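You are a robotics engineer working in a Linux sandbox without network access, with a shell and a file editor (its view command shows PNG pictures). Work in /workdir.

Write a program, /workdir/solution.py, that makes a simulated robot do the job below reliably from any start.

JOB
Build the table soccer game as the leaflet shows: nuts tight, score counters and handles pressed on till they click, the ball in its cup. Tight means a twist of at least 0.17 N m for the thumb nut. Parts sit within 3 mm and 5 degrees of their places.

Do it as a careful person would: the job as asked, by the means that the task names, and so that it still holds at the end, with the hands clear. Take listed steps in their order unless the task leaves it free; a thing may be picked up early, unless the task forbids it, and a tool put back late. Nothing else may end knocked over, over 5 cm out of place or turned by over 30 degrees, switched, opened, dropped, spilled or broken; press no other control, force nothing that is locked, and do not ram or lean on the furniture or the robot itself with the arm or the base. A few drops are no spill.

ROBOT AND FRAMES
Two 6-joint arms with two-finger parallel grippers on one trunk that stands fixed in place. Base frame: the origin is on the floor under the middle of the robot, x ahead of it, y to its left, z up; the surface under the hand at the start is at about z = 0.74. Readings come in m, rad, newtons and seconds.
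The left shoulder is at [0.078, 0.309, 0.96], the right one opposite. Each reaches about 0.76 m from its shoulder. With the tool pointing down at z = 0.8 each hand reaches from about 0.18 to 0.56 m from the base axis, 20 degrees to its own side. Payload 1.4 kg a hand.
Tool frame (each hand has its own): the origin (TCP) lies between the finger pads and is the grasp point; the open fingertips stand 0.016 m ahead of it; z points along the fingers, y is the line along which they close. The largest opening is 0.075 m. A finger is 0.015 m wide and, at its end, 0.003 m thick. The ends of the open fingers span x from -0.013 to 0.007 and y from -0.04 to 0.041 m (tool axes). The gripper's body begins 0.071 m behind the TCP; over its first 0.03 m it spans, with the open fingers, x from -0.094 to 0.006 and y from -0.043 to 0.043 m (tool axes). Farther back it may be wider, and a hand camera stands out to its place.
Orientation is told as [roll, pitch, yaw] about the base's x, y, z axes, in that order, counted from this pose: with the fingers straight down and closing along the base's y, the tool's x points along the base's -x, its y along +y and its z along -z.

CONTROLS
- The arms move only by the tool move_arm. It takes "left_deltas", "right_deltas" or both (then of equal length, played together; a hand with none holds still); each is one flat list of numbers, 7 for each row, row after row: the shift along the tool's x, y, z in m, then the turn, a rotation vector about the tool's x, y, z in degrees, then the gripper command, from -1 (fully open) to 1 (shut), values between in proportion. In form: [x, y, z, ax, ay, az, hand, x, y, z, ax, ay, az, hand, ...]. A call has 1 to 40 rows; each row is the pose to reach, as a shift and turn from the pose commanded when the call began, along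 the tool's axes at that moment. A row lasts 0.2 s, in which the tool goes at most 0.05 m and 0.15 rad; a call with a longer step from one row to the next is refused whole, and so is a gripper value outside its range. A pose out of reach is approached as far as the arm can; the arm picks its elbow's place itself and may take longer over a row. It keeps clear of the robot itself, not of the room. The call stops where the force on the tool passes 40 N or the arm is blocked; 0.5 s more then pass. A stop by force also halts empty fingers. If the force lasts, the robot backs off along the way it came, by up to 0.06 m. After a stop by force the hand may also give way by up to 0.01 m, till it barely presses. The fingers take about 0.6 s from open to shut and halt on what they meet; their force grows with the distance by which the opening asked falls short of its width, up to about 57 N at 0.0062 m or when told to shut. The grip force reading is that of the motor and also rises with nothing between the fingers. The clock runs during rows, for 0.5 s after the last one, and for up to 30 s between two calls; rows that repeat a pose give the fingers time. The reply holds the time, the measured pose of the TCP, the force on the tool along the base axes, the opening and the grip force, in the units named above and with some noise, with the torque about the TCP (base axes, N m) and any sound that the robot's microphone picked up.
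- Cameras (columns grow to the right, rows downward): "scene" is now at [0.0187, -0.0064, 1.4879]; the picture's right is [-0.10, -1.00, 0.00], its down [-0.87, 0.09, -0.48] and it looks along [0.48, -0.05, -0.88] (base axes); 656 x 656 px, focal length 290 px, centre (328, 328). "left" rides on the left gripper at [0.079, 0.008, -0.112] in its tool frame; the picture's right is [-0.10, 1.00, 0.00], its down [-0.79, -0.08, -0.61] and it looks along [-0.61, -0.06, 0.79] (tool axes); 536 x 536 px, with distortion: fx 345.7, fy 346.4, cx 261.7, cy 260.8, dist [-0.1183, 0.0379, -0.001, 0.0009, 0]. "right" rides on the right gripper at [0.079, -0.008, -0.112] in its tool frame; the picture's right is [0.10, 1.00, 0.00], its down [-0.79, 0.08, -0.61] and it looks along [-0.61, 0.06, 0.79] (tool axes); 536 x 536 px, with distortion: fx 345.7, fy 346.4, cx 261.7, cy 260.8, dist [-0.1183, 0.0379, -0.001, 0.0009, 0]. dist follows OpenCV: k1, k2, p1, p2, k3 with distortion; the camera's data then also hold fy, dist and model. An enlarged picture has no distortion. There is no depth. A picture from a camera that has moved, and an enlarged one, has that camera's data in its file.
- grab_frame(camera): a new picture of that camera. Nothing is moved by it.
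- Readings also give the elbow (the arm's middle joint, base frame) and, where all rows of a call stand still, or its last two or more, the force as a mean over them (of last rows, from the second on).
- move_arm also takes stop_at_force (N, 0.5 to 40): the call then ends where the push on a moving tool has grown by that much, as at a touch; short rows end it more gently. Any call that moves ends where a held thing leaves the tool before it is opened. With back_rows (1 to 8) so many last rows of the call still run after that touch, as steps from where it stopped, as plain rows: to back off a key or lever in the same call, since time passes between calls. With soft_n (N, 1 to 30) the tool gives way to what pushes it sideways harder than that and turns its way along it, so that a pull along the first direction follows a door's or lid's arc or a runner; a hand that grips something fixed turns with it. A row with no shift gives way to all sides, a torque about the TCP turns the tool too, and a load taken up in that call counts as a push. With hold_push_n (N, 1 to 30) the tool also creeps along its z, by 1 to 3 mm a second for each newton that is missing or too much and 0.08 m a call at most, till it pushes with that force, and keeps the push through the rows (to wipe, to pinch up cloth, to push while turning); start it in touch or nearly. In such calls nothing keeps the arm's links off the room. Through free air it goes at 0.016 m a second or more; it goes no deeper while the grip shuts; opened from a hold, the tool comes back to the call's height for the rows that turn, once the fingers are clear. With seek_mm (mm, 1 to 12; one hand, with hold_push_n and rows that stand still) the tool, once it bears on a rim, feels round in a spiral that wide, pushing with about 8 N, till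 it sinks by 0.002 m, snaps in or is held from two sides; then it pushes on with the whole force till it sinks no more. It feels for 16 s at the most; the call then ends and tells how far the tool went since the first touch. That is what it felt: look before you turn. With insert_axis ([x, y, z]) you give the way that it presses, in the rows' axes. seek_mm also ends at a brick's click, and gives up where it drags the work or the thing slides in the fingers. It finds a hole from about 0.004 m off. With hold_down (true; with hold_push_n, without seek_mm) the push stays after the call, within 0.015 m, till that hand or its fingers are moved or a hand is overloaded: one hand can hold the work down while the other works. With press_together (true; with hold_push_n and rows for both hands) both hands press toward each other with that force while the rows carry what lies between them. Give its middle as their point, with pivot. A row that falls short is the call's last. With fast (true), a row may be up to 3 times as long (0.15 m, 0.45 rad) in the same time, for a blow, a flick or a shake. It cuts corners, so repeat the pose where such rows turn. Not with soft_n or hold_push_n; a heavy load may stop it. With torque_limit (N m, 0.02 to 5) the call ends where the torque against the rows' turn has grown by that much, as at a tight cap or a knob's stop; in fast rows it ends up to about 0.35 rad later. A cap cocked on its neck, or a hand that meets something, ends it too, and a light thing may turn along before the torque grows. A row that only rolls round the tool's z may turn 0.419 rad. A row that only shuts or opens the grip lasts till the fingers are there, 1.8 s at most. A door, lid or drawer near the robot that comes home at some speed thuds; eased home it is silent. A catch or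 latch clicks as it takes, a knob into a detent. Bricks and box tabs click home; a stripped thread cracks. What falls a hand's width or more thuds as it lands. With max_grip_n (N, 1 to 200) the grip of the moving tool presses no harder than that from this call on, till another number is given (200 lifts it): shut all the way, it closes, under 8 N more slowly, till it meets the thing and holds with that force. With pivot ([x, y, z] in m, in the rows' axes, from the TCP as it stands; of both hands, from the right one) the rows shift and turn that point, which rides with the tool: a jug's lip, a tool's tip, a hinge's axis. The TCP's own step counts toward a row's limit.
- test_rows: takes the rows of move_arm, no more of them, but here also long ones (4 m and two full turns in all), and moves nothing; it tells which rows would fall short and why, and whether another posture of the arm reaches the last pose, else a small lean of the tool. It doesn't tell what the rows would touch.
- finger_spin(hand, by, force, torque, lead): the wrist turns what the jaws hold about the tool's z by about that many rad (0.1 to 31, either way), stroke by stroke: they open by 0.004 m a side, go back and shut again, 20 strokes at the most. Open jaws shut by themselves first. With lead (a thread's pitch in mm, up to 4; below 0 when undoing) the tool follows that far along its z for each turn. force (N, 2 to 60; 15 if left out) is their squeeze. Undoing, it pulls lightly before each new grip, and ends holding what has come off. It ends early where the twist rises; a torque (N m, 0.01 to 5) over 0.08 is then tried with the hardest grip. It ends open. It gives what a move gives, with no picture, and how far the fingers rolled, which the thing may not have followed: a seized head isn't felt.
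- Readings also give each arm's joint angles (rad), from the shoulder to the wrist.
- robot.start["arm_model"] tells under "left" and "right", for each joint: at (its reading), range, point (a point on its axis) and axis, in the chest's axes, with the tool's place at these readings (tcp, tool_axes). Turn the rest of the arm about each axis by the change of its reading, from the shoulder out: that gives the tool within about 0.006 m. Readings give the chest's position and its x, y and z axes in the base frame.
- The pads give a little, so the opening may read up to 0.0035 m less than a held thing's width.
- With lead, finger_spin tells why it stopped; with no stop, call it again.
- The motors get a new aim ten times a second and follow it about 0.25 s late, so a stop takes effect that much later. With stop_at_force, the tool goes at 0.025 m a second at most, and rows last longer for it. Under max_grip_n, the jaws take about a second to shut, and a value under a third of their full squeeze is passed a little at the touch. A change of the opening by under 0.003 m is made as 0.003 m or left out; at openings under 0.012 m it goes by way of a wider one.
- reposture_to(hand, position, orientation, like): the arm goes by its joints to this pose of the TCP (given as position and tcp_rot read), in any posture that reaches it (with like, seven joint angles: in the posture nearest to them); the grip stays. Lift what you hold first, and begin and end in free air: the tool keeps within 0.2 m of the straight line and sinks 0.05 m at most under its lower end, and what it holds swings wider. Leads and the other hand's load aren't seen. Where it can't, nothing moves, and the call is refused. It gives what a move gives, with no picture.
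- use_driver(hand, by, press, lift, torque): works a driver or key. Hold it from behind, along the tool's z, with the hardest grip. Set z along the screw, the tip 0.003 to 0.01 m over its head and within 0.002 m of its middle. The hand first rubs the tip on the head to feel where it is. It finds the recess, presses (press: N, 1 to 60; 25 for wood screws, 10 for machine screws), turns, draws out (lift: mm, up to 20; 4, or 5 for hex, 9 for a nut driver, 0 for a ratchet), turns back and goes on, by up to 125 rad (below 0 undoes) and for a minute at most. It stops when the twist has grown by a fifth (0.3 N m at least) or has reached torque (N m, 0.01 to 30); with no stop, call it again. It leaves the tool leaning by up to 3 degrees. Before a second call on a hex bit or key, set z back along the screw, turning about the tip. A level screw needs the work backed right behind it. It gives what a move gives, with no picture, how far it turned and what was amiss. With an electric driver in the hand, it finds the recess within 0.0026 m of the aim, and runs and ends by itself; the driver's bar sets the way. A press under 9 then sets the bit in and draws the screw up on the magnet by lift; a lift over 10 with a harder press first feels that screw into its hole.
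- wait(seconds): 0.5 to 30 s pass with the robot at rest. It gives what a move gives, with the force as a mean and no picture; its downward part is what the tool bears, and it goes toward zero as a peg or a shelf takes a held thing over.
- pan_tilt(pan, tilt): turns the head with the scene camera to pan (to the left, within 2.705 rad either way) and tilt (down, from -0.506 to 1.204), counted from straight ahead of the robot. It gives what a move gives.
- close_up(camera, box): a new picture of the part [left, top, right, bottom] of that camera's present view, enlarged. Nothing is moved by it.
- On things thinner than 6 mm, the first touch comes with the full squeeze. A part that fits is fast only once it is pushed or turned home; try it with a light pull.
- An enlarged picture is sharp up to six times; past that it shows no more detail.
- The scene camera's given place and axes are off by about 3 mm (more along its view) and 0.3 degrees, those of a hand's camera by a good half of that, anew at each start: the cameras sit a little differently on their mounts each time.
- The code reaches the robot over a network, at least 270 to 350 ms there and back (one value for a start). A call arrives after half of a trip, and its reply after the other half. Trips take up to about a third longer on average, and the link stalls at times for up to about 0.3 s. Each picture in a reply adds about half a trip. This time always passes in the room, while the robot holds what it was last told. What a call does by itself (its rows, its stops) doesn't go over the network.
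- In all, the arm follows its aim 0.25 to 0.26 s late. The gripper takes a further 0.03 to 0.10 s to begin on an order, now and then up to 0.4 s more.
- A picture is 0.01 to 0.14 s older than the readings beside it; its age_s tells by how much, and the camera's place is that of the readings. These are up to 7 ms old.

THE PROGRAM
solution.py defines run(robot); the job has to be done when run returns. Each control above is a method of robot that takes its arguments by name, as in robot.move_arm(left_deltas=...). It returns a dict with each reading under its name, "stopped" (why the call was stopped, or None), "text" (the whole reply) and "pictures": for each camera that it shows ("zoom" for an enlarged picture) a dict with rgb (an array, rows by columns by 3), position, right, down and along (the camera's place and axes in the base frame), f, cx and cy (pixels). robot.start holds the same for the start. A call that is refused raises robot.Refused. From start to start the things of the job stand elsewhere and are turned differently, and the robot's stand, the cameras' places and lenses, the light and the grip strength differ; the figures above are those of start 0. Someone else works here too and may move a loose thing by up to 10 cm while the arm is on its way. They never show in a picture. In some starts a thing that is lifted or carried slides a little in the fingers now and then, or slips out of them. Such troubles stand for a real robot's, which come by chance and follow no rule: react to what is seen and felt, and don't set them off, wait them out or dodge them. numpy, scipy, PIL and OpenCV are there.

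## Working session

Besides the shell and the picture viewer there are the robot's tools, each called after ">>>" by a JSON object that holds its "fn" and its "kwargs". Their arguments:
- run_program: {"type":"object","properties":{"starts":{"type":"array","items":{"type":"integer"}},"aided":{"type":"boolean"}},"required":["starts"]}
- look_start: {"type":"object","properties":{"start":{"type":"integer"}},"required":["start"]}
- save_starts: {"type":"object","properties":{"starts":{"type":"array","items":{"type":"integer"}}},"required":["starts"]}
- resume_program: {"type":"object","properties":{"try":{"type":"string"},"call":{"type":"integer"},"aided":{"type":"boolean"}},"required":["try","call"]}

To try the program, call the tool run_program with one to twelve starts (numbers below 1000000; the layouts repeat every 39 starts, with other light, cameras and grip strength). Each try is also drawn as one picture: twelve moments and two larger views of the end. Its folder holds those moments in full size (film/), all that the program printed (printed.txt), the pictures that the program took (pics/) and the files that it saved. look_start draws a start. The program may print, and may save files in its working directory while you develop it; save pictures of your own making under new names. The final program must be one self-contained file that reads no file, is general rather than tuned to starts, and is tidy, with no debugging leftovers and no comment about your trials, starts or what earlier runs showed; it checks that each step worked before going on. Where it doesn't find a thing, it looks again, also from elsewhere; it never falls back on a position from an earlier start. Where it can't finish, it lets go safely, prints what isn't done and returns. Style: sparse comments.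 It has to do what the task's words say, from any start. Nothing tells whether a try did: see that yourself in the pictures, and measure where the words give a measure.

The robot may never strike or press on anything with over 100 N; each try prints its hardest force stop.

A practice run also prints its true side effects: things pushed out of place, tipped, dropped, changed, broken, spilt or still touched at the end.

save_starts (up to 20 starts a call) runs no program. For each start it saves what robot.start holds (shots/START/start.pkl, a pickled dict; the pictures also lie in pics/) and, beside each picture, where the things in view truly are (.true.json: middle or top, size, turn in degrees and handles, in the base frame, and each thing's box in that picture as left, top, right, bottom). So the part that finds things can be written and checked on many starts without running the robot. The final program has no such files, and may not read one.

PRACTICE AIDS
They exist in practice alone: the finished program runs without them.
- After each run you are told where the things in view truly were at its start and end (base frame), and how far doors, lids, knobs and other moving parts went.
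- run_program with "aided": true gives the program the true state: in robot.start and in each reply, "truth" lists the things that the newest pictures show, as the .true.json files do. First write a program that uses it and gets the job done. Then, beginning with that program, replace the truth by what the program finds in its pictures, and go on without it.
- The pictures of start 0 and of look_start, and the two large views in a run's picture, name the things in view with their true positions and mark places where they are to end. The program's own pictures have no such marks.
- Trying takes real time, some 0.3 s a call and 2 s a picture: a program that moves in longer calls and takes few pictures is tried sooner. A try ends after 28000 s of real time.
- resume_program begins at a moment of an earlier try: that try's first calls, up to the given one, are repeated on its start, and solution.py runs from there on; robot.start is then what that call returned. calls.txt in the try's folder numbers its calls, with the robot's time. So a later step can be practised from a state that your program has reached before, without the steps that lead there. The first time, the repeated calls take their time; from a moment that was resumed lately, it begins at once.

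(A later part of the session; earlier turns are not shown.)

```bash
cd /workdir; cat src/i_plan.py
```

```text
# ---------------------------------------------------------------- choosing grips and stopovers

class Hop:
    """One carry: the hand, its pose on the thing, the openings at either end, and where the thing goes.

    stop counts among the stopovers and is negative at the end of the way; cost is that of the whole way.
    """

    def __init__(self, arm, grasp, width, openings, pose, stop, cost):
        self.arm, self.grasp, self.width, self.openings = arm, grasp, width, openings
        self.pose, self.stop, self.cost = pose, stop, cost


def tilt_of(T):
    return np.degrees(np.arccos(np.clip(-T[..., 2, 2], -1, 1)))


def efforts(arms, kind, poses):
    """For each pose of a thing, and each arm and grip in turn: how awkward that is, or inf."""
    costs = np.full((len(poses), len(arms), len(kind.grasps)), np.inf, np.float32)
    lowest = np.array([put(G, hand_at(round(width / MM) + 6).corners) for G, width in zip(kind.grasps, kind.widths)])
    attitudes, group = np.unique(np.round(poses[:, 2], 4) + 0.0, axis=0, return_inverse=True)
    for k, up in enumerate(attitudes):
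        askew = np.abs(kind.grasps[:, :3, 1] @ up[:3])
        usable = np.flatnonzero((askew < 0.3) & ((lowest @ up[:3]).min(1) + up[3] > TABLE + 1.2 * MM))
        rows = np.flatnonzero(group.ravel() == k)
        for part in np.array_split(rows, 1 + len(rows) * len(usable) // 30000):
            W = poses[part, None] @ kind.grasps[usable]
            for a, arm in enumerate(arms):
                slack = arm.slack(W)
                cost = kind.costs[usable] + 40 * askew[usable] ** 2 + (tilt_of(W) / 35) ** 2 + 1.2 * np.exp(-np.maximum(slack, 0) / 0.07)
                reached, spare = slack > 0.035, np.zeros(slack.shape)
                openings = np.broadcast_to(np.minimum(kind.widths[usable] + 0.016, OPEN), slack.shape)[reached]
                spare[reached] = np.minimum(*(arm.spacing(frame(Z * rise) @ W[reached], openings) for rise in (0, 0.03)))
                costs[part[:, None], a, usable] = np.where(spare > 0.002, cost + 10 * np.exp(-np.abs(spare) / 0.005), np.inf)
    return costs.reshape(len(poses), -1)


def widest(room, W, width):
    """The opening with which the hand fits round a thing here, and what the lack of space and earlier misses cost."""
    misses = room.missed(W)
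    for margin, cost in ((16, 0), (10, 0.4), (6, 1)) * (misses < 3):
        opening = min(round(width / MM) + margin, 75)
        clear = room.around(hand_at(opening), W)
        if clear > 1.5 * MM and room.over(hand_at(opening), W) > 1.5 * MM:
            return opening * MM, cost + 0.5 * (clear < 4 * MM) + 1.2 * misses
    return None, np.inf


def route(arms, room, thing, ends, stops=None, there=None):
    """The first carry on the easiest way to one of the ends, or None.

    ends: poses and their costs. stops: poses to set it down in on the way, those it then lies in, and their costs.
    Costs are given for each pose, or for each pose and grip. there: the room at the ends, if it differs.
    """
    kind, count = thing.kind, len(ends[0])
    stops = stops or (np.zeros((0, 4, 4)), np.zeros((0, 4, 4)), np.zeros(0))
    start = thing.pose if thing.perched else kind.settled(thing.pose)
    if not thing.base and kind is not CASE and room.over(kind.body, start) < min(room.around(kind.body, start) - 2 * MM, MM):
        return None
    places = np.r_[[start], stops[1]], np.r_[ends[0], stops[0]]
    take, give = costs = [efforts(arms, kind, poses) for poses in places]
    give.T[:, :count] += np.transpose(ends[1])
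    give.T[:, count:] += np.transpose(stops[2])
    finals, openings = places[1][:count, None] @ kind.grasps, {}
    for _ in range(1000):
        value = np.r_[np.zeros(count), np.full(len(stops[2]), np.inf)].astype(np.float32)
        for _ in range(5 if len(stops[2]) else 1):
            onward = give + value[:, None]
            total = take + onward.min(0) + 2
            value[count:] = total[1:].min(1)
        if np.isinf(total[0].min()):
            return None
        chain, at = [], 0
        while not chain or at > 0:
            grip = total[at].argmin()
            to = onward[:, grip].argmin()
            chain += [(0, at, grip), (1, to, grip)]
            at = to - count + 1
        worse = 0
        for key in chain:
            if key not in openings:
                side, node, grip = key
                g = grip % len(kind.grasps)
                W = places[side][node] @ kind.grasps[g]
                opening, extra = widest(side and there or room, W, kind.widths[g])
                alike = np.argwhere(np.abs(finals - W).max((2, 3)) < 1e-6) if side and node < count else [(node, g)]
                for (n, g), a in itertools.product(alike, range(len(arms))):
                    openings[side, n, a * len(kind.grasps) + g] = opening
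                    costs[side][n, a * len(kind.grasps) + g] += extra
                worse += extra
        if not worse:
            _, to, grip = chain[1]
            a, g = divmod(grip, len(kind.grasps))
            log("route", kind.name, len(chain) // 2, "hops", round(float(total[0].min()), 1), arms[a].side, len(openings), "checks", places[1][to][:2, 3] * 1000,
                "tilts", tilt_of(start @ kind.grasps[g]).round(), tilt_of(places[1][to] @ kind.grasps[g]).round())
            return Hop(arms[a], kind.grasps[g], kind.widths[g], [openings[key] for key in chain[:2]], places[1][to], to - count, total[0].min())


def free_spots(kind, taken):
    """Ways to set a thing down clear of the taken cells: as placed, as it then lies, and how cramped."""
    space, rng = distance_from(taken), np.random.default_rng(0)
    P = GROUND[48:190:6, 70:440:6].reshape(-1, 3)
    P = P[space[cells(P)] > 0.015]
    outline = kind.body.p[::max(len(kind.body.p) // 60, 1)]
    placed = np.array([flat(0, 0, rad(yaw), 0) @ poise for yaw in range(0, 360, 15) for poise in kind.poises])
    lying = np.array([shifted(kind.settled(T), -Z * TABLE) for T in placed])
    way, at = rng.integers(len(placed), size=20000), rng.integers(len(P), size=20000)
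    clear = space[cells(np.array([put(T, outline) for T in lying])[way] + P[at, None])].min(1)
    best = np.argsort(-np.minimum(clear, 0.04) - 0.025 * rng.random(len(clear)))[:200000 // len(kind.grasps)]
    best = best[clear[best] > 0.012]
    placed, lying = placed[way[best]], lying[way[best]]
    placed[:, :3, 3] += P[at[best]]
    lying[:, :3, 3] += P[at[best]]
    return placed, lying, np.maximum(0.04 - clear[best], 0) * 40 + 3 * norm(placed[:, 2, :3] - lying[:, 2, :3], axis=1)


def touching(point, way, attitudes):
    """The poses, with these attitudes, in which the tip of the shut fingers meets a face that looks against the way."""
    corners = box(-12, 2, -3, 3, 16, 16)[0] * MM @ np.transpose(attitudes, (0, 2, 1))
    depths = corners @ way
    deepest = depths.max(1, keepdims=True)
    weights = np.exp((depths - deepest) / 0.002)
    contact = np.sum(corners * weights[..., None], 1) / weights.sum(1, keepdims=True)
    poses = np.tile(np.eye(4), (len(attitudes), 1, 1))
    poses[:, :3, :3], poses[:, :3, 3] = attitudes, point - contact - way * (deepest - contact @ way[:, None])
    return poses


def leaning(toward, swings, tilts):
    """Attitudes of the tool that point down and toward a level direction, at every roll."""
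    return [turn(Z * swing) @ turn(np.cross(toward, Z) * tilt) @ turn(Z * roll) @ DOWN
            for tilt in rad(tilts) for swing in rad(swings) for roll in rad(range(0, 360, 15))]


def underside(poses, body):
    return (poses[..., 2, :3] @ body.corners.T).min(-1) + poses[..., 2, 3] - TABLE


def poke(arm, room, point, way):
    """The pose in which shut fingers can push hardest on a face that looks against the way, and how hard."""
    hand = hand_at(0)
    if abs(way[2]) > 0.5:
        attitudes = leaning(X, range(0, 360, 60), (1, 8, 15))
    else:
        attitudes = leaning(way, (-25, -12, 0, 12, 25), (42, 50, 58, 66, 75))
    poses = touching(point, way, attitudes)
    poses = poses[arm.handy(poses, 0.08) & (underside(poses, hand) > 0.02)]
    for force, T in sorted(((arm.strength(T, way), T) for T in poses), key=lambda offer: -offer[0] - 5 * (offer[1][:3, 2] @ way)):
        back = shifted(T, -0.02 * way)
        if arm.slack(back) > 0.05 and min(room.around(hand, shifted(T, -0.004 * way)), room.around(hand, back)) > 0.0025:
            return T, force
    return None, 0.0


def stroke(arms, room, centre):
    """The arm that can turn a nut farthest clockwise in one grip, and its poses about the nut's middle."""
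    best = 1, None, None
    for arm, tilt in itertools.product(arms, (0, -7, 7, -14, 14, 21, 28, 33)):
        grasp = grasps((0, 0, 0), Y, 24.6, 1.5, tilts=[tilt])[0][0]
        poses = np.array([frame(R=turn(-Z * a)) @ grasp for a in rad(range(0, 360, 6))])
        W = frame(centre) @ poses
        fine = arm.handy(W, 0.06) & arm.handy(frame(Z * 0.015) @ W, 0.02)
        if rad(6 * fine.sum() - 2 * abs(tilt)) > best[0]:
            fine[fine] = [room.around(hand_at(42), T) > 0.002 for T in W[fine]]
            order = np.roll(np.arange(len(fine)), -fine.argmin())
            for run in np.split(order, np.flatnonzero(~fine[order])):
                best = max(best, (rad(6 * len(run) - 2 * abs(tilt)), arm, poses[run[1:]]), key=lambda offer: offer[0])
    return best[1:]


def tow(arms, room, thing, fixed, taken):
    """A way to drag a thing under shut fingers to where it is easier to grip: the arm, its pose and the shift.

    The thing keeps off the fixed cells, and if it can off the taken ones. A handle would roll out from under
    the fingers, so across its length it is pushed from behind. A rail that stands on edge is toppled.
    """
    kind, T, hand = thing.kind, thing.kind.settled(thing.pose), hand_at(0)
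    shifts = np.array([turn(Z * a)[:, 0] * far for a in rad(range(0, 360, 12)) for far in np.arange(0.03, 0.22, 0.02)])
    on_edge = kind is RAIL and abs(T[2, 1]) > 0.7
    lying = flat(*T[:2, 3], yaw_of(T)) @ kind.rests[0] if on_edge else T
    ends = np.array([shifted(lying, d) for d in shifts])
    swept = cells(put(T, kind.body.p[::max(len(kind.body.p) // 80, 1)]) + np.linspace(0.15, 1, 12)[:, None, None, None] * shifts[:, None])
    clear = distance_from(taken)[swept].min(2)
    beyond = np.maximum(REACH[cells(ends[:, :3, 3])] - 0.52, 0)
    costs = np.minimum(efforts(arms, kind, ends).min(1), 5 if REACH[cells(T[:3, 3])] > 0.5 else 100) + 15 * beyond + 6 * norm(shifts, axis=1)
    costs += 50 * np.maximum(0.03 * min(1 + thing.doubts, 3) - clear[-1], 0) + 6 * np.mean(clear < 0.004, 0) + 5 * fixed[swept].sum(2).max(0)
    long, corners = T[:3, kind.body.high.argmax()] * kind.body.high.max() * [1, 1, 0], put(T, kind.body.corners)
    along = unit(shifts) @ unit(long)
    across = (unit(shifts) - np.outer(along, unit(long))) * (kind is HANDLE)
    costs += 8 * np.abs(along) * norm(across, axis=1) + sum(2 * (norm((ends - M)[:, :2, 3], axis=1) < 0.025) for M in room.misses)
    costs += on_edge * (30 * np.abs(along) + 100 * norm(shifts, axis=1))
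    middle = corners[corners[:, 2] > corners[:, 2].max() - 0.0005].mean(0)
    offers = []
    for arm, share in itertools.product(arms, (0, -0.4, 0.4, -0.8, 0.8) if norm(long) > 0.025 else (0,)):
        point = middle + long * share
        toward = -X if point[0] < 0.22 else unit((point - BASE[arm.side]) * [1, 1, 0])
        poses = touching(point + 0.002 * toward, -Z, leaning(toward, (-30, -15, 0, 15, 30), range(15, 68, 6)))
        poses = poses[underside(poses, hand) > middle[2] - TABLE - 0.003]
        for W in poses[arm.handy(poses, 0.03, 0) & arm.handy(frame((0.018, 0, 0.03)) @ poses, -1, 0)]:
            offers.append((1.5 * abs(share) + tilt_of(W) / 40 + 0.03 / arm.slack(W) + room.missed(W), arm, W))
    offers = (offer for offer in sorted(offers, key=lambda offer: offer[0]) if room.around(hand, offer[2]) > 0.004 < room.over(hand, offer[2]))
    best = 50, None
    for extra, arm, W in itertools.islice(offers, 60):
        for i in np.argsort(costs)[:40]:
            start = shifted(W, -0.011 * across[i])
            end = shifted(start, shifts[i])
            if costs[i] + extra < best[0] and arm.handy(start, 0.02, 0) and arm.handy(end, 0.05, 0) and all(
                    room.around(hand, shifted(start, shifts[i] * t)) > 0.003 for t in (1, 0.75, 0.5, 0.25, 0)) and room.over(hand, end) > 0.003:
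                best = costs[i] + extra, (arm, start, shifts[i])
    return best[1]
```

```bash
cd /workdir; ls runs/052_start122; for s in 122 126 129; do echo == $s; grep -n -i "TEST\|TROUBLE\|DONE\|found\|offer" runs/052_start$s/printed.txt | cut -c1-170 | sed -n 17,110p; done
```

```text
calls.txt
film
film.png
fits.pkl
log.txt
pics
printed.txt
solution.py
state0061.pkl
state0091.pkl
state0459.pkl
state0793.pkl
state0853.pkl
state0964.pkl
state1046.pkl
state1104.pkl
tape00.pkl
tape01.pkl
tape02.pkl
tape03.pkl
tape04.pkl
tape05.pkl
tape06.pkl
tape07.pkl
== 122
== 126
== 129
```

```bash
cd /workdir; cat dev/env.py /tmp/m1.py /tmp/c1.py /tmp/f2.py; cat src/d_fit.py
```

```text
import sys,glob,json,pickle,os,time
sys.path.insert(0,'/workdir/dev')
from PIL import Image
from mont import mont
for _f in sorted(glob.glob('/workdir/src/*.py'))+['/workdir/dev/rec.py','/workdir/dev/ck.py']: exec(compile(open(_f).read(),_f,'exec'))
def tape(d):
    out=[]
    for g in sorted(glob.glob(d+'/tape*.pkl')):
        f=open(g,'rb')
        while True:
            try: out.append(pickle.load(f))
            except Exception: break
    for c,p in out[0][2]['pictures'].items():
        if os.path.exists(f'{d}/pics/000_{c}.png'): p['rgb']=np.array(Image.open(f'{d}/pics/000_{c}.png').convert('RGB'))
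    pics=iter(sorted((p for p in glob.glob(d+'/pics/*_zoom.png')),key=lambda p:int(os.path.basename(p).split('_')[0])))
    for name,k,r in out:
        if name=='close_up' and isinstance(r,dict): r['pictures']['zoom']['file']=next(pics,None)
    return out
def rgb(p): return dict(p,rgb=np.array(Image.open(p['file']).convert('RGB')))
class End(BaseException): pass
class Replay:
    replay=True
    class Refused(Exception): pass
    def __init__(s,d,stop=None): s.T=tape(d); s.start=s.T[0][2]; s.i=0; s.stop=stop; s.warned=False
    def __getattr__(s,name):
        def call(**k):
            s.i+=1
            if s.i>=len(s.T) or s.i==s.stop: raise End()
            n,k0,r=s.T[s.i]
            if n!=name: print('DIVERGED at',s.i,n,name); raise End()
            if isinstance(r,str): raise s.Refused(r)
            if n=='close_up': r=dict(r,pictures={'zoom':rgb(r['pictures']['zoom'])})
            return r
        return call
def draw(view,items,k=1):
    im=cv2.resize(view.image,None,fx=k,fy=k,interpolation=cv2.INTER_CUBIC)
    for n,(B,T) in enumerate(items):
        i,_=B.seen(put(inv(T),view.pose[:3,3])); i=i[put(inv(view.pose)@T,B.p[i])[:,2]>0.02]
        a=(view.pixels(put(T,B.p[i]-B.dir[i]*B.length[i,None]*.3))+.5)*k-.5; b=(view.pixels(put(T,B.p[i]+B.dir[i]*B.length[i,None]*.3))+.5)*k-.5
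        for p,q in zip(a,b):
            if np.abs(np.r_[p,q]).max()<5000: cv2.line(im,tuple((p*16).astype(int)),tuple((q*16).astype(int)),[(0,255,255),(255,0,255),(255,255,0)][n%3],1,cv2.LINE_AA,4)
    return im
class Fake:
    replay=True
    class Refused(Exception): pass
    def __init__(s,start): s.start=start
def state(f,cls=None):
    cls=cls or globals().get('Job',Scene); return load_state(cls.__new__(cls),Fake(None),f if f[0]=='/' else '/workdir/runs/'+f)
def up(m,k=1.2): return cv2.resize(np.ascontiguousarray(np.uint8(np.clip(m,0,255))[::-1,::-1]),None,fx=k,fy=k)
def topview(S,k=1.2):
    im=np.zeros(GRID+(3,)); im[S.table]=(90,80,60); im[...,0]+=S.heights*650
    for t in S.things: im[footprint([(t.body,t.pose)])]={CASE:(0,120,0),RACK:(120,90,0),GOAL:(255,255,255),RAIL:(200,0,200),NUT:(0,255,255),HANDLE:(0,0,0),BALL:(255,200,0),RING:(150,150,150)}.get(t.kind,(255,60,60) if 'red' in t.kind.name else (60,60,255))
    return up(im,k)
KINDS={k.name:k for k in (*LOOSE,*RODS,CASE,RACK)}
def fits(run):
    out=[]; jp={}; f=open(f'/workdir/runs/{run}/fits.pkl','rb')
    while True:
        try: r=pickle.load(f)
        except Exception: return out
        for v in r['views']: v['jpg']=jp.setdefault(v['vid'],v['jpg'])
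        out.append(r)
def mkview(d):
    v=View.__new__(View); v.image=np.ascontiguousarray(cv2.imdecode(d['jpg'],1)[...,::-1]); v.pose,v.f,v.centre=d['pose'],d['f'],d['centre']; v.size=np.array(v.image.shape[1::-1])
    v.screens=[(hand_at(round(d['width']/MM),False),inv(v.pose)@d['tool'],2*MM)]; return v
def views_of(S,run,a,b):
    """Views of the close-ups among calls a..b, with the arms of a saved state."""
    n=0; out=[]
    for name,k,r in tape('/workdir/runs/'+run)[1:]:
        if isinstance(r,str): continue
        n+=1
        if n>b: break
        if name!='close_up':
            for arm in S.arms:
                if arm.side+'_position' in r: arm.read(r)
        elif n>=a:
            arm=S.left if k['camera']=='left' else S.right; pic=rgb(r['pictures']['zoom'])
            arm.q=joints(arm.side,camera_pose(pic)@inv(arm.mount)); arm.snap=lambda p,pic=pic:pic
            out.append(S.look(arm)); del arm.snap
    return out
import sys; sys.path.insert(0,'/workdir/dev')
from PIL import Image, ImageDraw
import numpy as np, glob
run=sys.argv[1]; names=sys.argv[2].split(','); S=int(sys.argv[3]) if len(sys.argv)>3 else 420; g=float(sys.argv[4]) if len(sys.argv)>4 else 0.7
cols=min(len(names),max(1,1700//S)); rows=(len(names)+cols-1)//cols
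M=Image.new('RGB',(cols*S,rows*S))
for i,n in enumerate(names):
    f=(glob.glob(f'/workdir/runs/{run}/pics/{int(n):03d}_zoom.png') or glob.glob(f'/workdir/runs/{run}/pics/{int(n):03d}_*.png'))[0]
    im=Image.open(f).convert('RGB').resize((S,S),Image.LANCZOS)
    im=Image.fromarray(np.uint8(255*(np.array(im)/255.)**g))
    ImageDraw.Draw(im).text((4,4),n,fill=(255,255,0))
    M.paste(im,(i%cols*S,i//cols*S))
M.save('/tmp/m.png')
import sys; sys.path.insert(0,'/workdir/dev')
from env import *
run,a,b=sys.argv[1],int(sys.argv[2]),int(sys.argv[3])
T=tape('/workdir/runs/'+run)
n=0
for name,k,r in T[1:]:
    if isinstance(r,str): print('refused',name,r); continue
    n+=1
    if a<=n<=b:
        if name=='close_up': print(n,name,k['camera'],os.path.basename(r['pictures']['zoom']['file'] or '')); continue
        for side in ('left','right'):
            if side+'_deltas' in k or k.get('hand')==side:
                d=np.array(k.get(side+'_deltas',[0]*7)).reshape(-1,7)
                print(n,round(r['time'],1),name[:4],side,len(d),'g%.2f'%d[-1,6],{x:y for x,y in k.items() if 'deltas' not in x and x not in('position','like','orientation','hand')},np.round(np.array(r[side+'_position'])*1000),np.round(np.degrees(r[side+'_tcp_rot'])),'F',r[side+'_contact_force'],'w',r[side+'_grip_width'],r[side+'_grasp_force'],r.get('heard') or '',(r['stopped'] or '')[:60])
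import sys; sys.path.insert(0,'/workdir/dev')
from env import *
S=state('049_start27/state0374.pkl')
rail=min(S.loose_parts(RAIL),key=lambda t:norm(t.pose[:2,3]-[0.35,0.17])); print(rail.pose[:3,3]); S.things.remove(rail)
for a,b in ((404,414),(436,444)):
    V=views_of(S,'049_start27',a,b); t=time.time()
    O=S.candidates(Chart(V,S.bodies()),RAIL,12,norm(CELLS-[0.3,0.14],axis=2)>0.2,floors=(0.0,0.025))
    print(len(V),'views',time.time()-t)
    for w,th in sorted(O,key=lambda o:-o[0]): print(round(w,2),th.pose[:3,3]*1000,th.pose[2,:3],th.perched)
th=max(O,key=lambda o:o[0])[1]; S.things.append(th)
print(S.removal(th))
fixed = footprint([(t.body, t.pose) for t in S.things if t.kind in (CASE, RACK, RING)]) | (distance_from(S.table) > 0.02)
cv2.imwrite('/tmp/m.png',topview(S)[...,::-1])
print([(t.kind.name,np.round(t.pose[:2,3]*1000)) for t in S.things if norm(t.pose[:2,3]-th.pose[:2,3])<0.2])
arm,W,shift=tow(S.arms,S.room(th),th,fixed,S.taken(th)); print(arm.side,W[:3,3]*1000,tilt_of(W),shift*1000,th.pose[:3,0], put(inv(th.pose)@W,box(-12,2,-3,3,16,16)[0]*MM)*1000)


# ---------------------------------------------------------------- fitting models to pictures

class View:
    """A picture without distortion, its camera's pose and what hides things in it.

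    Its colours are scaled so that the table, seen between the known things, has one shade all over.
    """

    def __init__(self, picture, pose, screens, known, table, shade):
        self.f = picture["f"]
        self.centre = np.array([picture["cx"], picture["cy"]]) - 0.5
        self.size = np.array(picture["rgb"].shape[1::-1])
        self.pose = pose
        self.screens = [(body, inv(pose) @ T, grow) for body, T, grow in screens]
        self.open = ~self.shadow(screens)
        image = cv2.GaussianBlur(picture["rgb"].astype(np.float32), (0, 0), 0.7)
        small, free = (cv2.resize(np.float32(a), None, fx=1 / 8, fy=1 / 8, interpolation=cv2.INTER_AREA)
                       for a in (image, self.open & ~self.shadow(known)))
        uv = np.dstack(np.meshgrid(*map(np.arange, free.shape[::-1]))) * 8 + 3.5
        likely = weight = (wood(small) * (free > 0.99) * table[cells(self.on_level(uv, TABLE))])[..., None]
        blur = min(0.005 * self.f / max(pose[2, 3] - TABLE, 0.1), 25)
        for _ in range(3):
            ground = cv2.GaussianBlur(small * weight, (0, 0), blur) + 0.005 * shade
            ground /= cv2.GaussianBlur(weight, (0, 0), blur)[..., None] + 0.005
            weight = likely * np.exp(-np.sum((np.log((small + 6) / (ground + 6)) / 0.2) ** 2, 2, keepdims=True))
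        self.shade = np.float32((np.sum(small * weight, (0, 1)) + 2000 * shade) / (weight.sum() + 2000))
        self.image = np.uint8(np.clip(image * cv2.resize(WOOD / ground, tuple(self.size)) + 0.5, 0, 255))
        self.bare = bare(image, self.image)

    def pixels(self, P):
        q = put(inv(self.pose), P)
        return q[..., :2] / np.maximum(q[..., 2:], 1e-3) * self.f + self.centre

    def rays(self, uv):
        d = (np.asarray(uv, float) - self.centre) / self.f
        return np.concatenate([d, np.ones_like(d[..., :1])], -1) @ self.pose[:3, :3].T

    def on_level(self, uv, z):
        d, eye = self.rays(uv), self.pose[:3, 3]
        return eye + d * ((z - eye[2]) / np.minimum(d[..., 2:], -1e-3))

    def shows(self, P, others=(), border=3):
        uv = self.pixels(P)
        ok = np.all((uv > border) & (uv < self.size - 1 - border), 1)
        for body, T, grow in [*((body, self.pose @ T, grow) for body, T, grow in self.screens), *others]:
            Ti = inv(T)
            if ok.any():
                ok[ok] = ~body.hides(put(Ti, P[ok]), put(Ti, self.pose[:3, 3]), grow)
        return ok

    def sample(self, uv):
        grid = np.float32(uv).reshape(len(uv), -1, 2)
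        out = cv2.remap(self.image, grid, None, cv2.INTER_LINEAR, borderMode=cv2.BORDER_REPLICATE)
        return np.float32(out).reshape(uv.shape[:-1] + (-1,))

    def likeness(self, kind, T, others):
        """How well a thing's colour or net shows, about 1 if it does; and how much of the thing can be seen."""
        P = put(T, kind.dots)
        shown = self.shows(P, others + [(kind.body, T, 0)] * (kind is CASE))
        nets = [self.netting(T @ face, pitch, [*others, (kind.body, T, 0)]) for face, pitch in NETS if kind is GOAL]
        if any(nets):
            return min(max(nets) / 0.7, 1.15) ** 3, shown.mean()
        colours = self.sample(self.pixels(P))[shown]
        tinted = np.maximum(kind.patches[0][0](colours), 0.6 * glare(colours))
        return min((tinted.sum() + 5) / (shown.sum() + 10) / 0.7, 1), shown.mean()

    def netting(self, face, pitch, others):
        """How closely a face matches a net of eight by five holes with this pitch; 0 if it cannot be seen."""
        eye, half = put(inv(face), self.pose[:3, 3]), 2.5 * pitch[1] + 4.5
        uv = np.dstack(np.meshgrid(np.arange(-31, 31.1, 0.5), np.arange(-half, half + 0.1, 0.5)))
        P = put(face, np.pad(uv.reshape(-1, 2), [(0, 0), (0, 1)]) * MM)
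        if eye[2] < 0.3 * norm(eye) or self.shows(P[::7] + face[:3, 2] * 0.0005, others).mean() < 0.5:
            return 0.0
        grey = np.log(self.sample(self.pixels(P).reshape(uv.shape)).mean(2) + 8)
        holes = np.all((np.abs(uv) < np.multiply(pitch, (4, 2.5))) & (np.abs((uv / pitch + [0, 0.5]) % 1 - 0.5) < 0.41), 2)
        pattern = cv2.GaussianBlur(np.float32(~holes), (0, 0), 0.6 + 2.2 * norm(eye) / self.f / MM)
        grey, pattern = (a - cv2.GaussianBlur(a, (0, 0), 5) for a in (grey, pattern))
        return max(cv2.matchTemplate(grey, pattern[5:-5, 5:-5], cv2.TM_CCOEFF_NORMED).max(), 0.01)

    def shadow(self, bodies):
        """Which pixels are covered by these bodies, each grown by its margin."""
        mask = np.zeros(self.size[::-1], np.uint8)
        for body, T, grow in bodies:
            for solid in body.solids:
                q = put(inv(self.pose) @ T, solid.reshape(-1, 3))
                if q[:, 2].max() > 0.02:
                    uv = np.clip(q[:, :2] / np.maximum(q[:, 2:], 0.02) * self.f + self.centre, -3000, 3000)
                    hull = cv2.convexHull(np.int32(uv * 8))
                    cv2.fillConvexPoly(mask, hull, 1, shift=3)
                    if grow > 0:
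                        width = 2 * grow * self.f / max(q[:, 2].mean(), 0.05)
                        cv2.polylines(mask, [hull], True, 1, int(width) + 1, shift=3)
        return mask > 0

    def from_above(self, values, level):
        """Pixel values laid out on the table's grid, as if they lay at this height."""
        lens = np.array([[self.f, 0, self.centre[0]], [0, self.f, self.centre[1]], [0, 0, 1]])
        grid = np.array([[0, CELL, CORNER[0]], [CELL, 0, CORNER[1]], [0, 0, TABLE + level], [0, 0, 1]])
        H = lens @ inv(self.pose)[:3] @ grid
        return cv2.warpPerspective(np.float32(values), H, GRID[::-1], flags=cv2.INTER_LINEAR | cv2.WARP_INVERSE_MAP)

    def sharpness(self, P):
        """How well points on the table show: about 1 from straight above at 0.3 m, 0 if behind or far."""
        d = np.float32(P - self.pose[:3, 3])
        far = norm(d, axis=-1)
        return (d @ self.pose[:3, 2] > 0.03) * (d[..., 2] / far) ** 2 * (0.3 / np.maximum(far, 0.2)) ** 2 * (far < 0.65)


def edge_samples(view, body, T, others):
    """Visible edge samples: index, pixel, outward normal, outline flag, pixels per step of the body."""
    i, rim = body.seen(put(inv(T), view.pose[:3, 3]))
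    ok = view.shows(put(T, body.p[i]), others)
    i, rim = i[ok], rim[ok]
    C = inv(view.pose) @ T
    q, d = put(C, body.p[i]), body.dir[i] @ C[:3, :3].T
    along = d[:, :2] - q[:, :2] / q[:, 2:] * d[:, 2:]
    n = unit(along)[:, ::-1] * [1, -1]
    g = np.c_[n, -np.sum(n * q[:, :2], 1) / q[:, 2]] * (view.f / q[:, 2:]) @ C[:3, :3]
    side = np.where(np.sum(g * (body.n1[i] + body.n2[i]), 1) < 0, -1, 1)[:, None]
    n, g = n * side, g * side
    span = norm(along, axis=1) * body.length[i] * view.f / q[:, 2]
    uv = q[:, :2] / q[:, 2:] * view.f + view.centre
    return i, uv, n, rim, np.c_[g, np.cross(body.p[i], g)], np.minimum(span / 6, 1)


def edge_candidates(view, uv, n, stripe, rim, reach, tint, trust):
    """The likeliest edge places along each normal, and their strengths from 0 to 1."""
    s = np.arange(-reach - 4, reach + 5)
    grid = uv[:, None, None] + s[:, None, None] * n[:, None, None] + \
        np.array([-1.5, 0, 1.5])[:, None] * (n[:, ::-1] * [1, -1])[:, None, None]
    patch = view.sample(grid)
    line = patch.mean(2)
    across = norm(patch[:, 4:-4, 2] - patch[:, 4:-4, 0], axis=-1) / 1.5
    strength = norm(line[:, 5:-3] - line[:, 3:-5], axis=-1)
    if stripe.any():
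        pale = line[stripe].min(2)
        strength[stripe] = 1.5 * (2 * pale[:, 4:-4] - pale[:, 7:-1] - pale[:, 1:-7]
                                  - np.abs(pale[:, 7:-1] - pale[:, 1:-7]) * 0.7)
    mid, before, after = strength[:, 1:-1], strength[:, :-2], strength[:, 2:]
    place = s[5:-5] + np.clip(0.5 * (before - after) / np.minimum(before + after - 2 * mid, -1e-3), -0.5, 0.5)
    net = np.maximum(mid - across[:, 1:-1] - 5, 0) * ((mid >= before) & (mid > after))
    power = net / (net + 25)
    if tint is not None:
        own = tint(line)
        inner, outer = own[:, 3:-7], own[:, 7:-3]
        power *= np.where(rim[:, None], (trust + (1 - trust) * inner) * (1 - 0.7 * outer), 0.5 * np.maximum(inner, outer))
    best = np.argsort(-power, 1)[:, :5]
    return np.take_along_axis(place, best, 1), np.take_along_axis(power, best, 1)


class Fit:
    def __init__(self, pose, score=0.0, count=0.0, spread=None):
        self.pose, self.score, self.edges, self.count, self.shown = pose, score, score, count, 0.0
        self.spread = np.eye(6) if spread is None else spread


def loose(mm, degrees):
    """A covariance of shifts and turns about a body's own axes."""
    return np.diag(np.r_[np.ones(3) * mm * MM, rad(np.ones(3) * degrees)] ** 2 + 1e-12)


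def fit(views, body, T0, spread, others=(), tint=None, trust=0.0, rounds=3):
    """The pose near T0 at which the body's edges best meet those in the pictures.

    With a tint, an outline that lacks it on its inner side counts only by the share given as trust.
    """
    root = np.linalg.cholesky(spread + 1e-14 * np.eye(6))
    rng = np.random.default_rng(1)
    z = np.zeros(6)
    for k in range(rounds):
        T, found = nudge(T0, root @ z), []
        for view in views:
            i, uv, n, rim, J, weight = edge_samples(view, body, T, others)
            if len(i) < 6:
                continue
            J = J @ root
            reach = int(np.clip(2.5 * np.percentile(norm(J, axis=1), 80) + 3, 6, 48)) if k == 0 else 7
            weight = weight * np.where(body.kind[i] == 2, 2, 1)
            found.append((J, weight, *edge_candidates(view, uv, n, body.kind[i] == 2, rim, reach, tint, trust)))
        if not found:
            return Fit(T0, spread=spread)
        J, weight, place, power = (np.concatenate(a) for a in zip(*found))
        place = place + (J @ z)[:, None]

        def match(zs, blur):
            d = place - (zs @ J.T)[..., None]
            return power * np.exp(-0.5 * (d / blur) ** 2), d

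        def merit(zs, blur):
            return match(zs, blur)[0].max(-1) @ weight - 0.5 * np.sum(zs ** 2, -1)

        def settle(z, blurs):
            for blur in blurs:
                like, d = match(z, blur)
                like = like / (like.sum(1, keepdims=True) + 0.15) * (weight * 0.5 / blur ** 2)[:, None]
                H = J.T @ (J * like.sum(1)[:, None]) + np.eye(6)
                z = z + np.linalg.solve(H, J.T @ np.sum(like * d, 1) - z)
            return z, H

        if k == 0:
            wide = np.clip(np.median(norm(J, axis=1)) / 3, 1.5, 5)
            zs = np.r_[[z], rng.normal(size=(250, 6)) * 1.1]
            zs = np.r_[[z], zs[np.argsort(-merit(zs, wide))[:5]]]
            zs = np.array([settle(s, np.geomspace(wide, 1, 9))[0] for s in zs])
            z = zs[np.argmax(merit(zs, 1.2))]
        z, H = settle(z, (1.5, 1.0, 0.8, 0.7, 0.7))
    hit = np.minimum(match(z, 1.2)[0].max(1) / 0.4, 1)
    return Fit(nudge(T0, root @ z), hit @ weight / weight.sum(), hit @ weight, root @ np.linalg.inv(H) @ root.T)
```

```bash
cd /workdir; for s in 122 126 129; do echo == $s; grep -n -i "TEST\|TROUBLE\|DONE\|found\|offer" runs/052_start$s/log.txt | cut -c1-170 | sed -n 17,90p; done
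```

```text
== 122
47:[91 212s] DONE goal
56:[102 243s] TEST DROP goal 4 of 32 [ 298.63 -319.26  831.36]
57:[105 247s] TROUBLE the goal was dropped
58:[113 259s]   offer goal [ 298.92 -321.45  760.  ] 172 0.29 0.29 False
60:[117 271s] found goal [ 299.28 -319.42  760.49] 172 0.29
98:[194 448s] TEST DROP goal 8 of 29 [ 376.27 -358.58  847.84]
99:[197 452s] TROUBLE the goal was dropped
100:[205 462s]   offer goal [ 336.49 -381.98  760.  ] 131 0.09 0.09 False
101:[215 489s]   offer goal [ 333.48 -380.37  768.56] 27 0.2 0.2 False
103:[219 504s]   offer goal [ 336.35 -384.07  766.82] 90 0.19 0.03 False
104:[219 504s]   offer goal [ 333.16 -385.47  760.  ] -52 0.09 0.01 False
105:[233 532s]   offer goal [ 333.48 -380.37  768.56] 27 0.2 0.03 False
106:[233 532s]   offer goal [ 336.35 -384.07  766.82] 90 0.19 0.03 False
107:[233 532s]   offer goal [ 333.16 -385.47  760.  ] -52 0.09 0.01 False
108:[252 583s]   offer goal [ 333.48 -380.37  768.56] 27 0.2 0.03 False
109:[252 583s]   offer goal [ 336.35 -384.07  766.82] 90 0.19 0.03 False
110:[252 583s]   offer goal [ 333.16 -385.47  760.  ] -52 0.09 0.01 False
111:[252 583s]   offer goal [ 333.48 -380.37  768.56] 27 0.2 0.03 False
113:[257 617s]   offer goal [ 336.35 -384.07  766.82] 90 0.19 0.0 False
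114:[257 617s]   offer goal [ 333.16 -385.47  760.  ] -52 0.09 0.0 False
115:[257 617s] TROUBLE a goal was not found
126:[304 719s]   offer goal [ 336.64 -384.37  765.58] 127 0.35 0.01 False
127:[304 719s]   offer goal [ 335.52 -385.24  764.88] 127 0.21 0.01 False
128:[316 762s]   offer goal [289.83 476.47 760.  ] 75 0.09 0.09 False
129:[316 762s]   offer goal [ 336.51 -384.32  766.2 ] 127 0.33 0.01 False
130:[316 762s]   offer goal [ 335.77 -385.96  763.97] 129 0.19 0.0 False
131:[331 806s]   offer goal [ 336.51 -384.32  766.2 ] 127 0.33 0.01 False
132:[331 806s]   offer goal [ 335.77 -385.96  763.97] 129 0.19 0.0 False
133:[331 806s]   offer goal [ 336.51 -384.32  766.2 ] 127 0.33 0.01 False
134:[331 806s]   offer goal [ 335.77 -385.96  763.97] 129 0.19 0.0 False
135:[331 806s] TROUBLE a goal was not found
137:[350 877s]   offer goal [ 334.62 -383.22  765.7 ] -52 0.39 0.01 False
138:[350 877s]   offer goal [ 334.83 -385.19  764.51] -52 0.26 0.01 False
139:[350 877s]   offer goal [ 338.2  -387.9   771.45] -67 0.2 0.01 False
140:[362 919s]   offer goal [ 335.07 -383.03  766.78] -51 0.36 0.01 False
141:[362 919s]   offer goal [ 335.49 -384.04  767.06] -53 0.24 0.01 False
142:[381 967s]   offer goal [ 335.07 -383.03  766.78] -51 0.36 0.01 False
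143:[381 967s]   offer goal [ 335.49 -384.04  767.06] -53 0.24 0.01 False
144:[381 967s]   offer goal [ 335.07 -383.03  766.78] -51 0.36 0.01 False
145:[381 967s]   offer goal [ 335.49 -384.04  767.06] -53 0.24 0.01 False
146:[381 967s] TROUBLE a goal was not found
157:[426 1089s]   offer goal [ 335.8  -383.29  767.26] 129 0.27 0.01 False
158:[426 1089s]   offer goal [ 338.96 -387.05  756.52] -106 0.24 0.01 False
159:[429 1107s]   offer goal [ 335.8  -383.29  767.26] 129 0.27 0.01 False
160:[429 1107s]   offer goal [ 338.96 -387.05  756.52] -106 0.24 0.01 False
161:[440 1146s]   offer goal [ 335.51 -383.83  766.49] -52 0.38 0.01 False
162:[440 1146s]   offer goal [ 336.48 -385.55  765.73] -53 0.22 0.01 False
163:[459 1200s]   offer goal [ 335.51 -383.83  766.49] -52 0.38 0.01 False
164:[459 1200s]   offer goal [ 336.48 -385.55  765.73] -53 0.22 0.01 False
165:[459 1200s]   offer goal [ 335.51 -383.83  766.49] -52 0.38 0.01 False
166:[459 1200s]   offer goal [ 336.48 -385.55  765.73] -53 0.22 0.01 False
167:[459 1200s] TROUBLE a goal was not found
178:[474 1262s] TEST DROP red attack rod 9 of 35 [525.09 330.02 880.5 ]
179:[476 1265s] TROUBLE the red attack rod was dropped
180:[490 1292s]   offer red attack rod [483.28 429.45 777.02] 88 0.12 0.12 False
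181:[498 1316s]   offer red attack rod [483.28 429.45 777.02] 88 0.12 0.12 False
182:[501 1333s]   offer red attack rod [483.28 429.45 777.02] 88 0.12 0.12 False
183:[508 1358s]   offer red attack rod [483.28 429.45 777.02] 88 0.12 0.12 False
184:[521 1392s]   offer red attack rod [483.28 429.45 777.02] 88 0.12 0.12 False
185:[521 1392s]   offer red attack rod [483.28 429.45 777.02] 88 0.12 0.12 False
187:[526 1424s] found red attack rod [483.64 427.11 773.3 ] 88 0.12
190:[534 1443s] TROUBLE it cannot be brought to its place
214:[594 1578s] TROUBLE it cannot be brought to its place
226:[628 1652s] TROUBLE it cannot be brought to its place
238:[663 1725s] TROUBLE it cannot be brought to its place
250:[694 1791s] TROUBLE it cannot be brought to its place
262:[725 1861s] TROUBLE it cannot be brought to its place
274:[759 1936s] TROUBLE it cannot be brought to its place
287:[793 2012s] TROUBLE it cannot be brought to its place
298:[807 2049s] TEST DROP blue defense rod 24 of 31 [423.81 -94.44 876.21]
299:[809 2051s] TROUBLE the blue defense rod was dropped
300:[820 2072s]   offer blue defense rod [430.26 -79.56 803.42] 43 0.34 0.34 True
302:[824 2084s] found blue defense rod [431.9  -79.47 800.65] 43 0.34
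325:[853 2146s] DONE blue defense rod
== 126
29:[80 193s] TEST DROP goal 21 of 35 [ 336.98 -174.2   870.21]
30:[83 197s] TROUBLE the goal was dropped
31:[91 208s]   offer goal [ 439.7  -132.31  766.96] -158 0.43 0.43 True
33:[95 221s]   offer goal [ 439.52 -130.87  766.13] 13 0.42 0.07 True
34:[95 221s]   offer goal [ 438.71 -132.87  768.35] -148 0.41 0.07 True
35:[95 221s]   offer goal [ 439.1  -132.85  767.43] 92 0.31 0.05 True
36:[95 221s]   offer goal [ 437.77 -138.9   772.59] 154 0.3 0.05 True
37:[95 221s]   offer goal [ 438.35 -138.3   770.28] 177 0.29 0.05 True
38:[103 236s]   offer goal [ 437.31 -132.19  768.3 ] -56 0.58 0.09 True
39:[103 236s]   offer goal [ 438.25 -132.02  768.84] -134 0.44 0.07 True
40:[103 236s]   offer goal [ 439.3  -132.52  767.6 ] -146 0.41 0.06 True
41:[103 236s]   offer goal [ 438.08 -132.33  769.54] 150 0.29 0.05 True
42:[115 272s]   offer goal [ 437.31 -132.19  768.3 ] -56 0.58 0.09 True
43:[115 272s]   offer goal [ 438.25 -132.02  768.84] -134 0.44 0.07 True
44:[115 272s]   offer goal [ 439.3  -132.52  767.6 ] -146 0.41 0.06 True
45:[115 272s]   offer goal [ 438.08 -132.33  769.54] 150 0.29 0.05 True
47:[135 326s]   offer goal [ 437.31 -132.19  768.3 ] -56 0.58 0.09 True
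48:[135 326s]   offer goal [ 438.25 -132.02  768.84] -134 0.44 0.07 True
49:[135 326s]   offer goal [ 439.3  -132.52  767.6 ] -146 0.41 0.06 True
50:[135 326s]   offer goal [ 438.08 -132.33  769.54] 150 0.29 0.05 True
51:[135 326s]   offer goal [ 437.31 -132.19  768.3 ] -56 0.58 0.09 True
53:[140 369s]   offer goal [ 438.25 -132.02  768.84] -134 0.44 0.01 True
54:[140 369s]   offer goal [ 439.3  -132.52  767.6 ] -146 0.41 0.01 True
55:[140 369s]   offer goal [ 438.08 -132.33  769.54] 150 0.29 0.01 True
56:[140 369s] TROUBLE a goal was not found
77:[170 447s] TEST DROP goal 4 of 50 [ 310.42 -330.45  817.25]
78:[173 451s] TROUBLE the goal was dropped
79:[181 463s]   offer goal [ 315.95 -326.06  760.  ] -176 0.53 0.53 False
80:[181 463s] found goal [ 315.95 -326.06  760.  ] -176 0.53
104:[237 589s]   offer goal [ 314.79 -325.07  760.  ] 4 0.61 0.24 False
106:[241 600s] found goal [ 313.75 -325.2   761.04] 4 0.61
130:[269 661s] DONE goal
149:[320 778s]   offer goal [ 329.65 -216.75  770.79] 14 0.47 0.47 True
151:[324 789s] found goal [ 329.5  -215.13  768.94] 40 0.47
168:[356 870s]   offer goal [ 366.07 -374.72  755.  ] 105 0.37 0.15 False
169:[356 870s]   offer goal [ 367.2  -376.82  760.  ] 106 0.32 0.13 False
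170:[366 890s]   offer goal [ 365.76 -375.32  755.  ] 105 0.4 0.16 False
171:[366 890s]   offer goal [ 367.36 -377.66  760.  ] 105 0.27 0.11 False
172:[366 890s]   offer goal [ 365.7  -375.29  755.  ] -74 0.2 0.08 False
173:[376 913s]   offer goal [ 365.76 -375.32  755.  ] 105 0.4 0.16 False
175:[380 931s]   offer goal [ 367.36 -377.66  760.  ] 105 0.27 0.02 False
176:[380 931s]   offer goal [ 365.7  -375.29  755.  ] -74 0.2 0.01 False
178:[400 969s]   offer goal [ 365.76 -375.32  755.  ] 105 0.4 0.03 False
179:[400 969s]   offer goal [ 367.36 -377.66  760.  ] 105 0.27 0.02 False
180:[400 969s]   offer goal [ 365.7  -375.29  755.  ] -74 0.2 0.01 False
181:[400 969s]   offer goal [ 365.76 -375.32  755.  ] 105 0.4 0.03 False
183:[405 1001s] found goal [ 364.72 -375.51  756.15] 174 0.4
192:[421 1038s]   offer goal [ 365.96 -374.78  755.  ] 106 0.37 0.01 False
193:[421 1038s]   offer goal [ 367.01 -376.58  760.  ] 106 0.32 0.01 False
194:[431 1058s]   offer goal [ 365.69 -375.45  755.  ] 106 0.4 0.01 False
195:[431 1058s]   offer goal [ 367.31 -377.77  760.  ] 106 0.27 0.01 False
196:[431 1058s]   offer goal [ 365.61 -375.35  755.  ] -74 0.19 0.0 False
197:[441 1080s]   offer goal [ 365.69 -375.45  755.  ] 106 0.4 0.01 False
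198:[441 1080s]   offer goal [ 367.31 -377.77  760.  ] 106 0.27 0.01 False
199:[441 1080s]   offer goal [ 365.61 -375.35  755.  ] -74 0.19 0.0 False
201:[461 1128s]   offer goal [ 717.45 -145.24  755.  ] 85 0.23 0.23 False
203:[466 1148s]   offer goal [ 717.58 -145.24  755.  ] -94 0.2 0.03 False
204:[466 1148s]   offer goal [ 365.69 -375.45  755.  ] 106 0.4 0.01 False
205:[466 1148s]   offer goal [ 367.31 -377.77  760.  ] 106 0.27 0.01 False
206:[466 1148s]   offer goal [ 365.61 -375.35  755.  ] -74 0.19 0.0 False
207:[466 1148s]   offer goal [ 717.45 -145.24  755.  ] 85 0.23 0.04 False
209:[470 1164s]   offer goal [ 717.58 -145.24  755.  ] -94 0.2 0.01 False
210:[470 1164s]   offer goal [ 365.69 -375.45  755.  ] 106 0.4 0.01 False
211:[470 1164s]   offer goal [ 367.31 -377.77  760.  ] 106 0.27 0.01 False
212:[470 1164s]   offer goal [ 365.61 -375.35  755.  ] -74 0.19 0.0 False
213:[470 1164s] TROUBLE a goal was not found
223:[483 1197s] TEST DROP red attack rod 9 of 36 [539.53 315.71 879.14]
224:[485 1199s] TROUBLE the red attack rod was dropped
225:[530 1332s] TROUBLE a red attack rod was not found
227:[577 1493s]   offer red attack rod [499.94 399.27 788.19] -96 0.11 0.11 False
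228:[577 1493s]   offer red attack rod [499.94 399.27 788.19] -96 0.11 0.11 False
230:[581 1528s] found red attack rod [500.92 402.49 786.27] -97 0.11
238:[592 1560s] TEST DROP red attack rod 10 of 37 [545.2  195.33 884.23]
239:[595 1563s] TROUBLE the red attack rod was dropped
== 129
59:[118 262s] DONE red attack rod
101:[187 411s] DONE red defense rod
111:[198 442s] TEST DROP side rail 9 of 17 [ 484.19 -212.26  891.47]
112:[200 444s] TROUBLE the side rail was dropped
113:[208 455s]   offer side rail [ 519.38 -259.63  748.98] 11 0.4 0.4 False
114:[208 455s]   offer side rail [ 504.32 -262.55  749.32] 11 0.23 0.23 False
115:[208 455s]   offer side rail [ 501.86 -266.23  749.  ] 11 0.12 0.12 False
116:[218 478s]   offer side rail [ 519.33 -259.86  748.41] 11 0.4 0.4 False
118:[222 488s] found side rail [ 519.94 -258.91  749.5 ] 11 0.4
144:[251 542s] DONE side rail
169:[279 598s] DONE side rail
196:[305 648s] DONE thumb nut
217:[336 729s] TEST DROP red score counter 32 of 44 [ 319.88 -129.7   863.73]
218:[338 731s] TROUBLE the red score counter was dropped
219:[344 740s]   offer red score counter [ 317.69 -136.21  779.77] 160 0.31 0.31 True
221:[348 747s] found red score counter [ 317.41 -136.66  781.28] 160 0.31
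224:[354 758s] TROUBLE it cannot be brought to its place
236:[384 822s] TROUBLE it cannot be brought to its place
249:[416 890s] TROUBLE it cannot be brought to its place
262:[449 959s] TROUBLE it cannot be brought to its place
281:[489 1048s] TEST DROP handle 8 of 40 [405.72   9.95 857.6 ]
282:[491 1051s] TROUBLE the handle was dropped
283:[497 1061s]   offer handle [379.49  42.17 750.01] 162 0.44 0.44 False
284:[497 1061s] found handle [379.49  42.17 750.01] 162 0.44
294:[513 1106s] TEST DROP handle 32 of 42 [ 334.76 -270.94  826.65]
295:[515 1109s] TROUBLE the handle was dropped
296:[523 1120s]   offer handle [ 404.37 -278.8   750.01] 61 0.67 0.67 False
297:[523 1120s] found handle [ 404.37 -278.8   750.01] 61 0.67
307:[546 1174s]   offer handle [387.03  51.71 750.01] 161 0.66 0.66 False
308:[546 1174s] found handle [387.03  51.71 750.01] 161 0.66
318:[575 1236s] TROUBLE it cannot be brought to its place
339:[626 1353s] TROUBLE it cannot be brought to its place
389:[702 1543s] TEST DROP handle 4 of 19 [349.36 112.9  824.23]
390:[704 1545s] TROUBLE the handle was dropped
391:[712 1557s]   offer handle [315.32  89.39 750.01] 128 0.62 0.62 False
392:[712 1557s] found handle [315.32  89.39 750.01] 128 0.62
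417:[741 1630s] DONE handle of the red defense rod
426:[751 1662s] TEST DROP thumb nut 15 of 25 [408.74 166.48 820.36]
427:[753 1665s] TROUBLE the thumb nut was dropped
428:[759 1673s]   offer thumb nut [463.34 174.5  746.  ] 0 0.42 0.42 False
429:[759 1673s] found thumb nut [463.34 174.5  746.  ] 0 0.42
465:[833 1861s] TEST DROP ball 10 of 114 [391.74  97.48 838.51]
466:[836 1865s] TROUBLE the ball was dropped
467:[842 1872s]   offer ball [397.39 102.39 750.83] 0 0.51 0.51 False
468:[842 1872s] found ball [397.39 102.39 750.83] 0 0.51
498:[879 1960s] DONE ball
```

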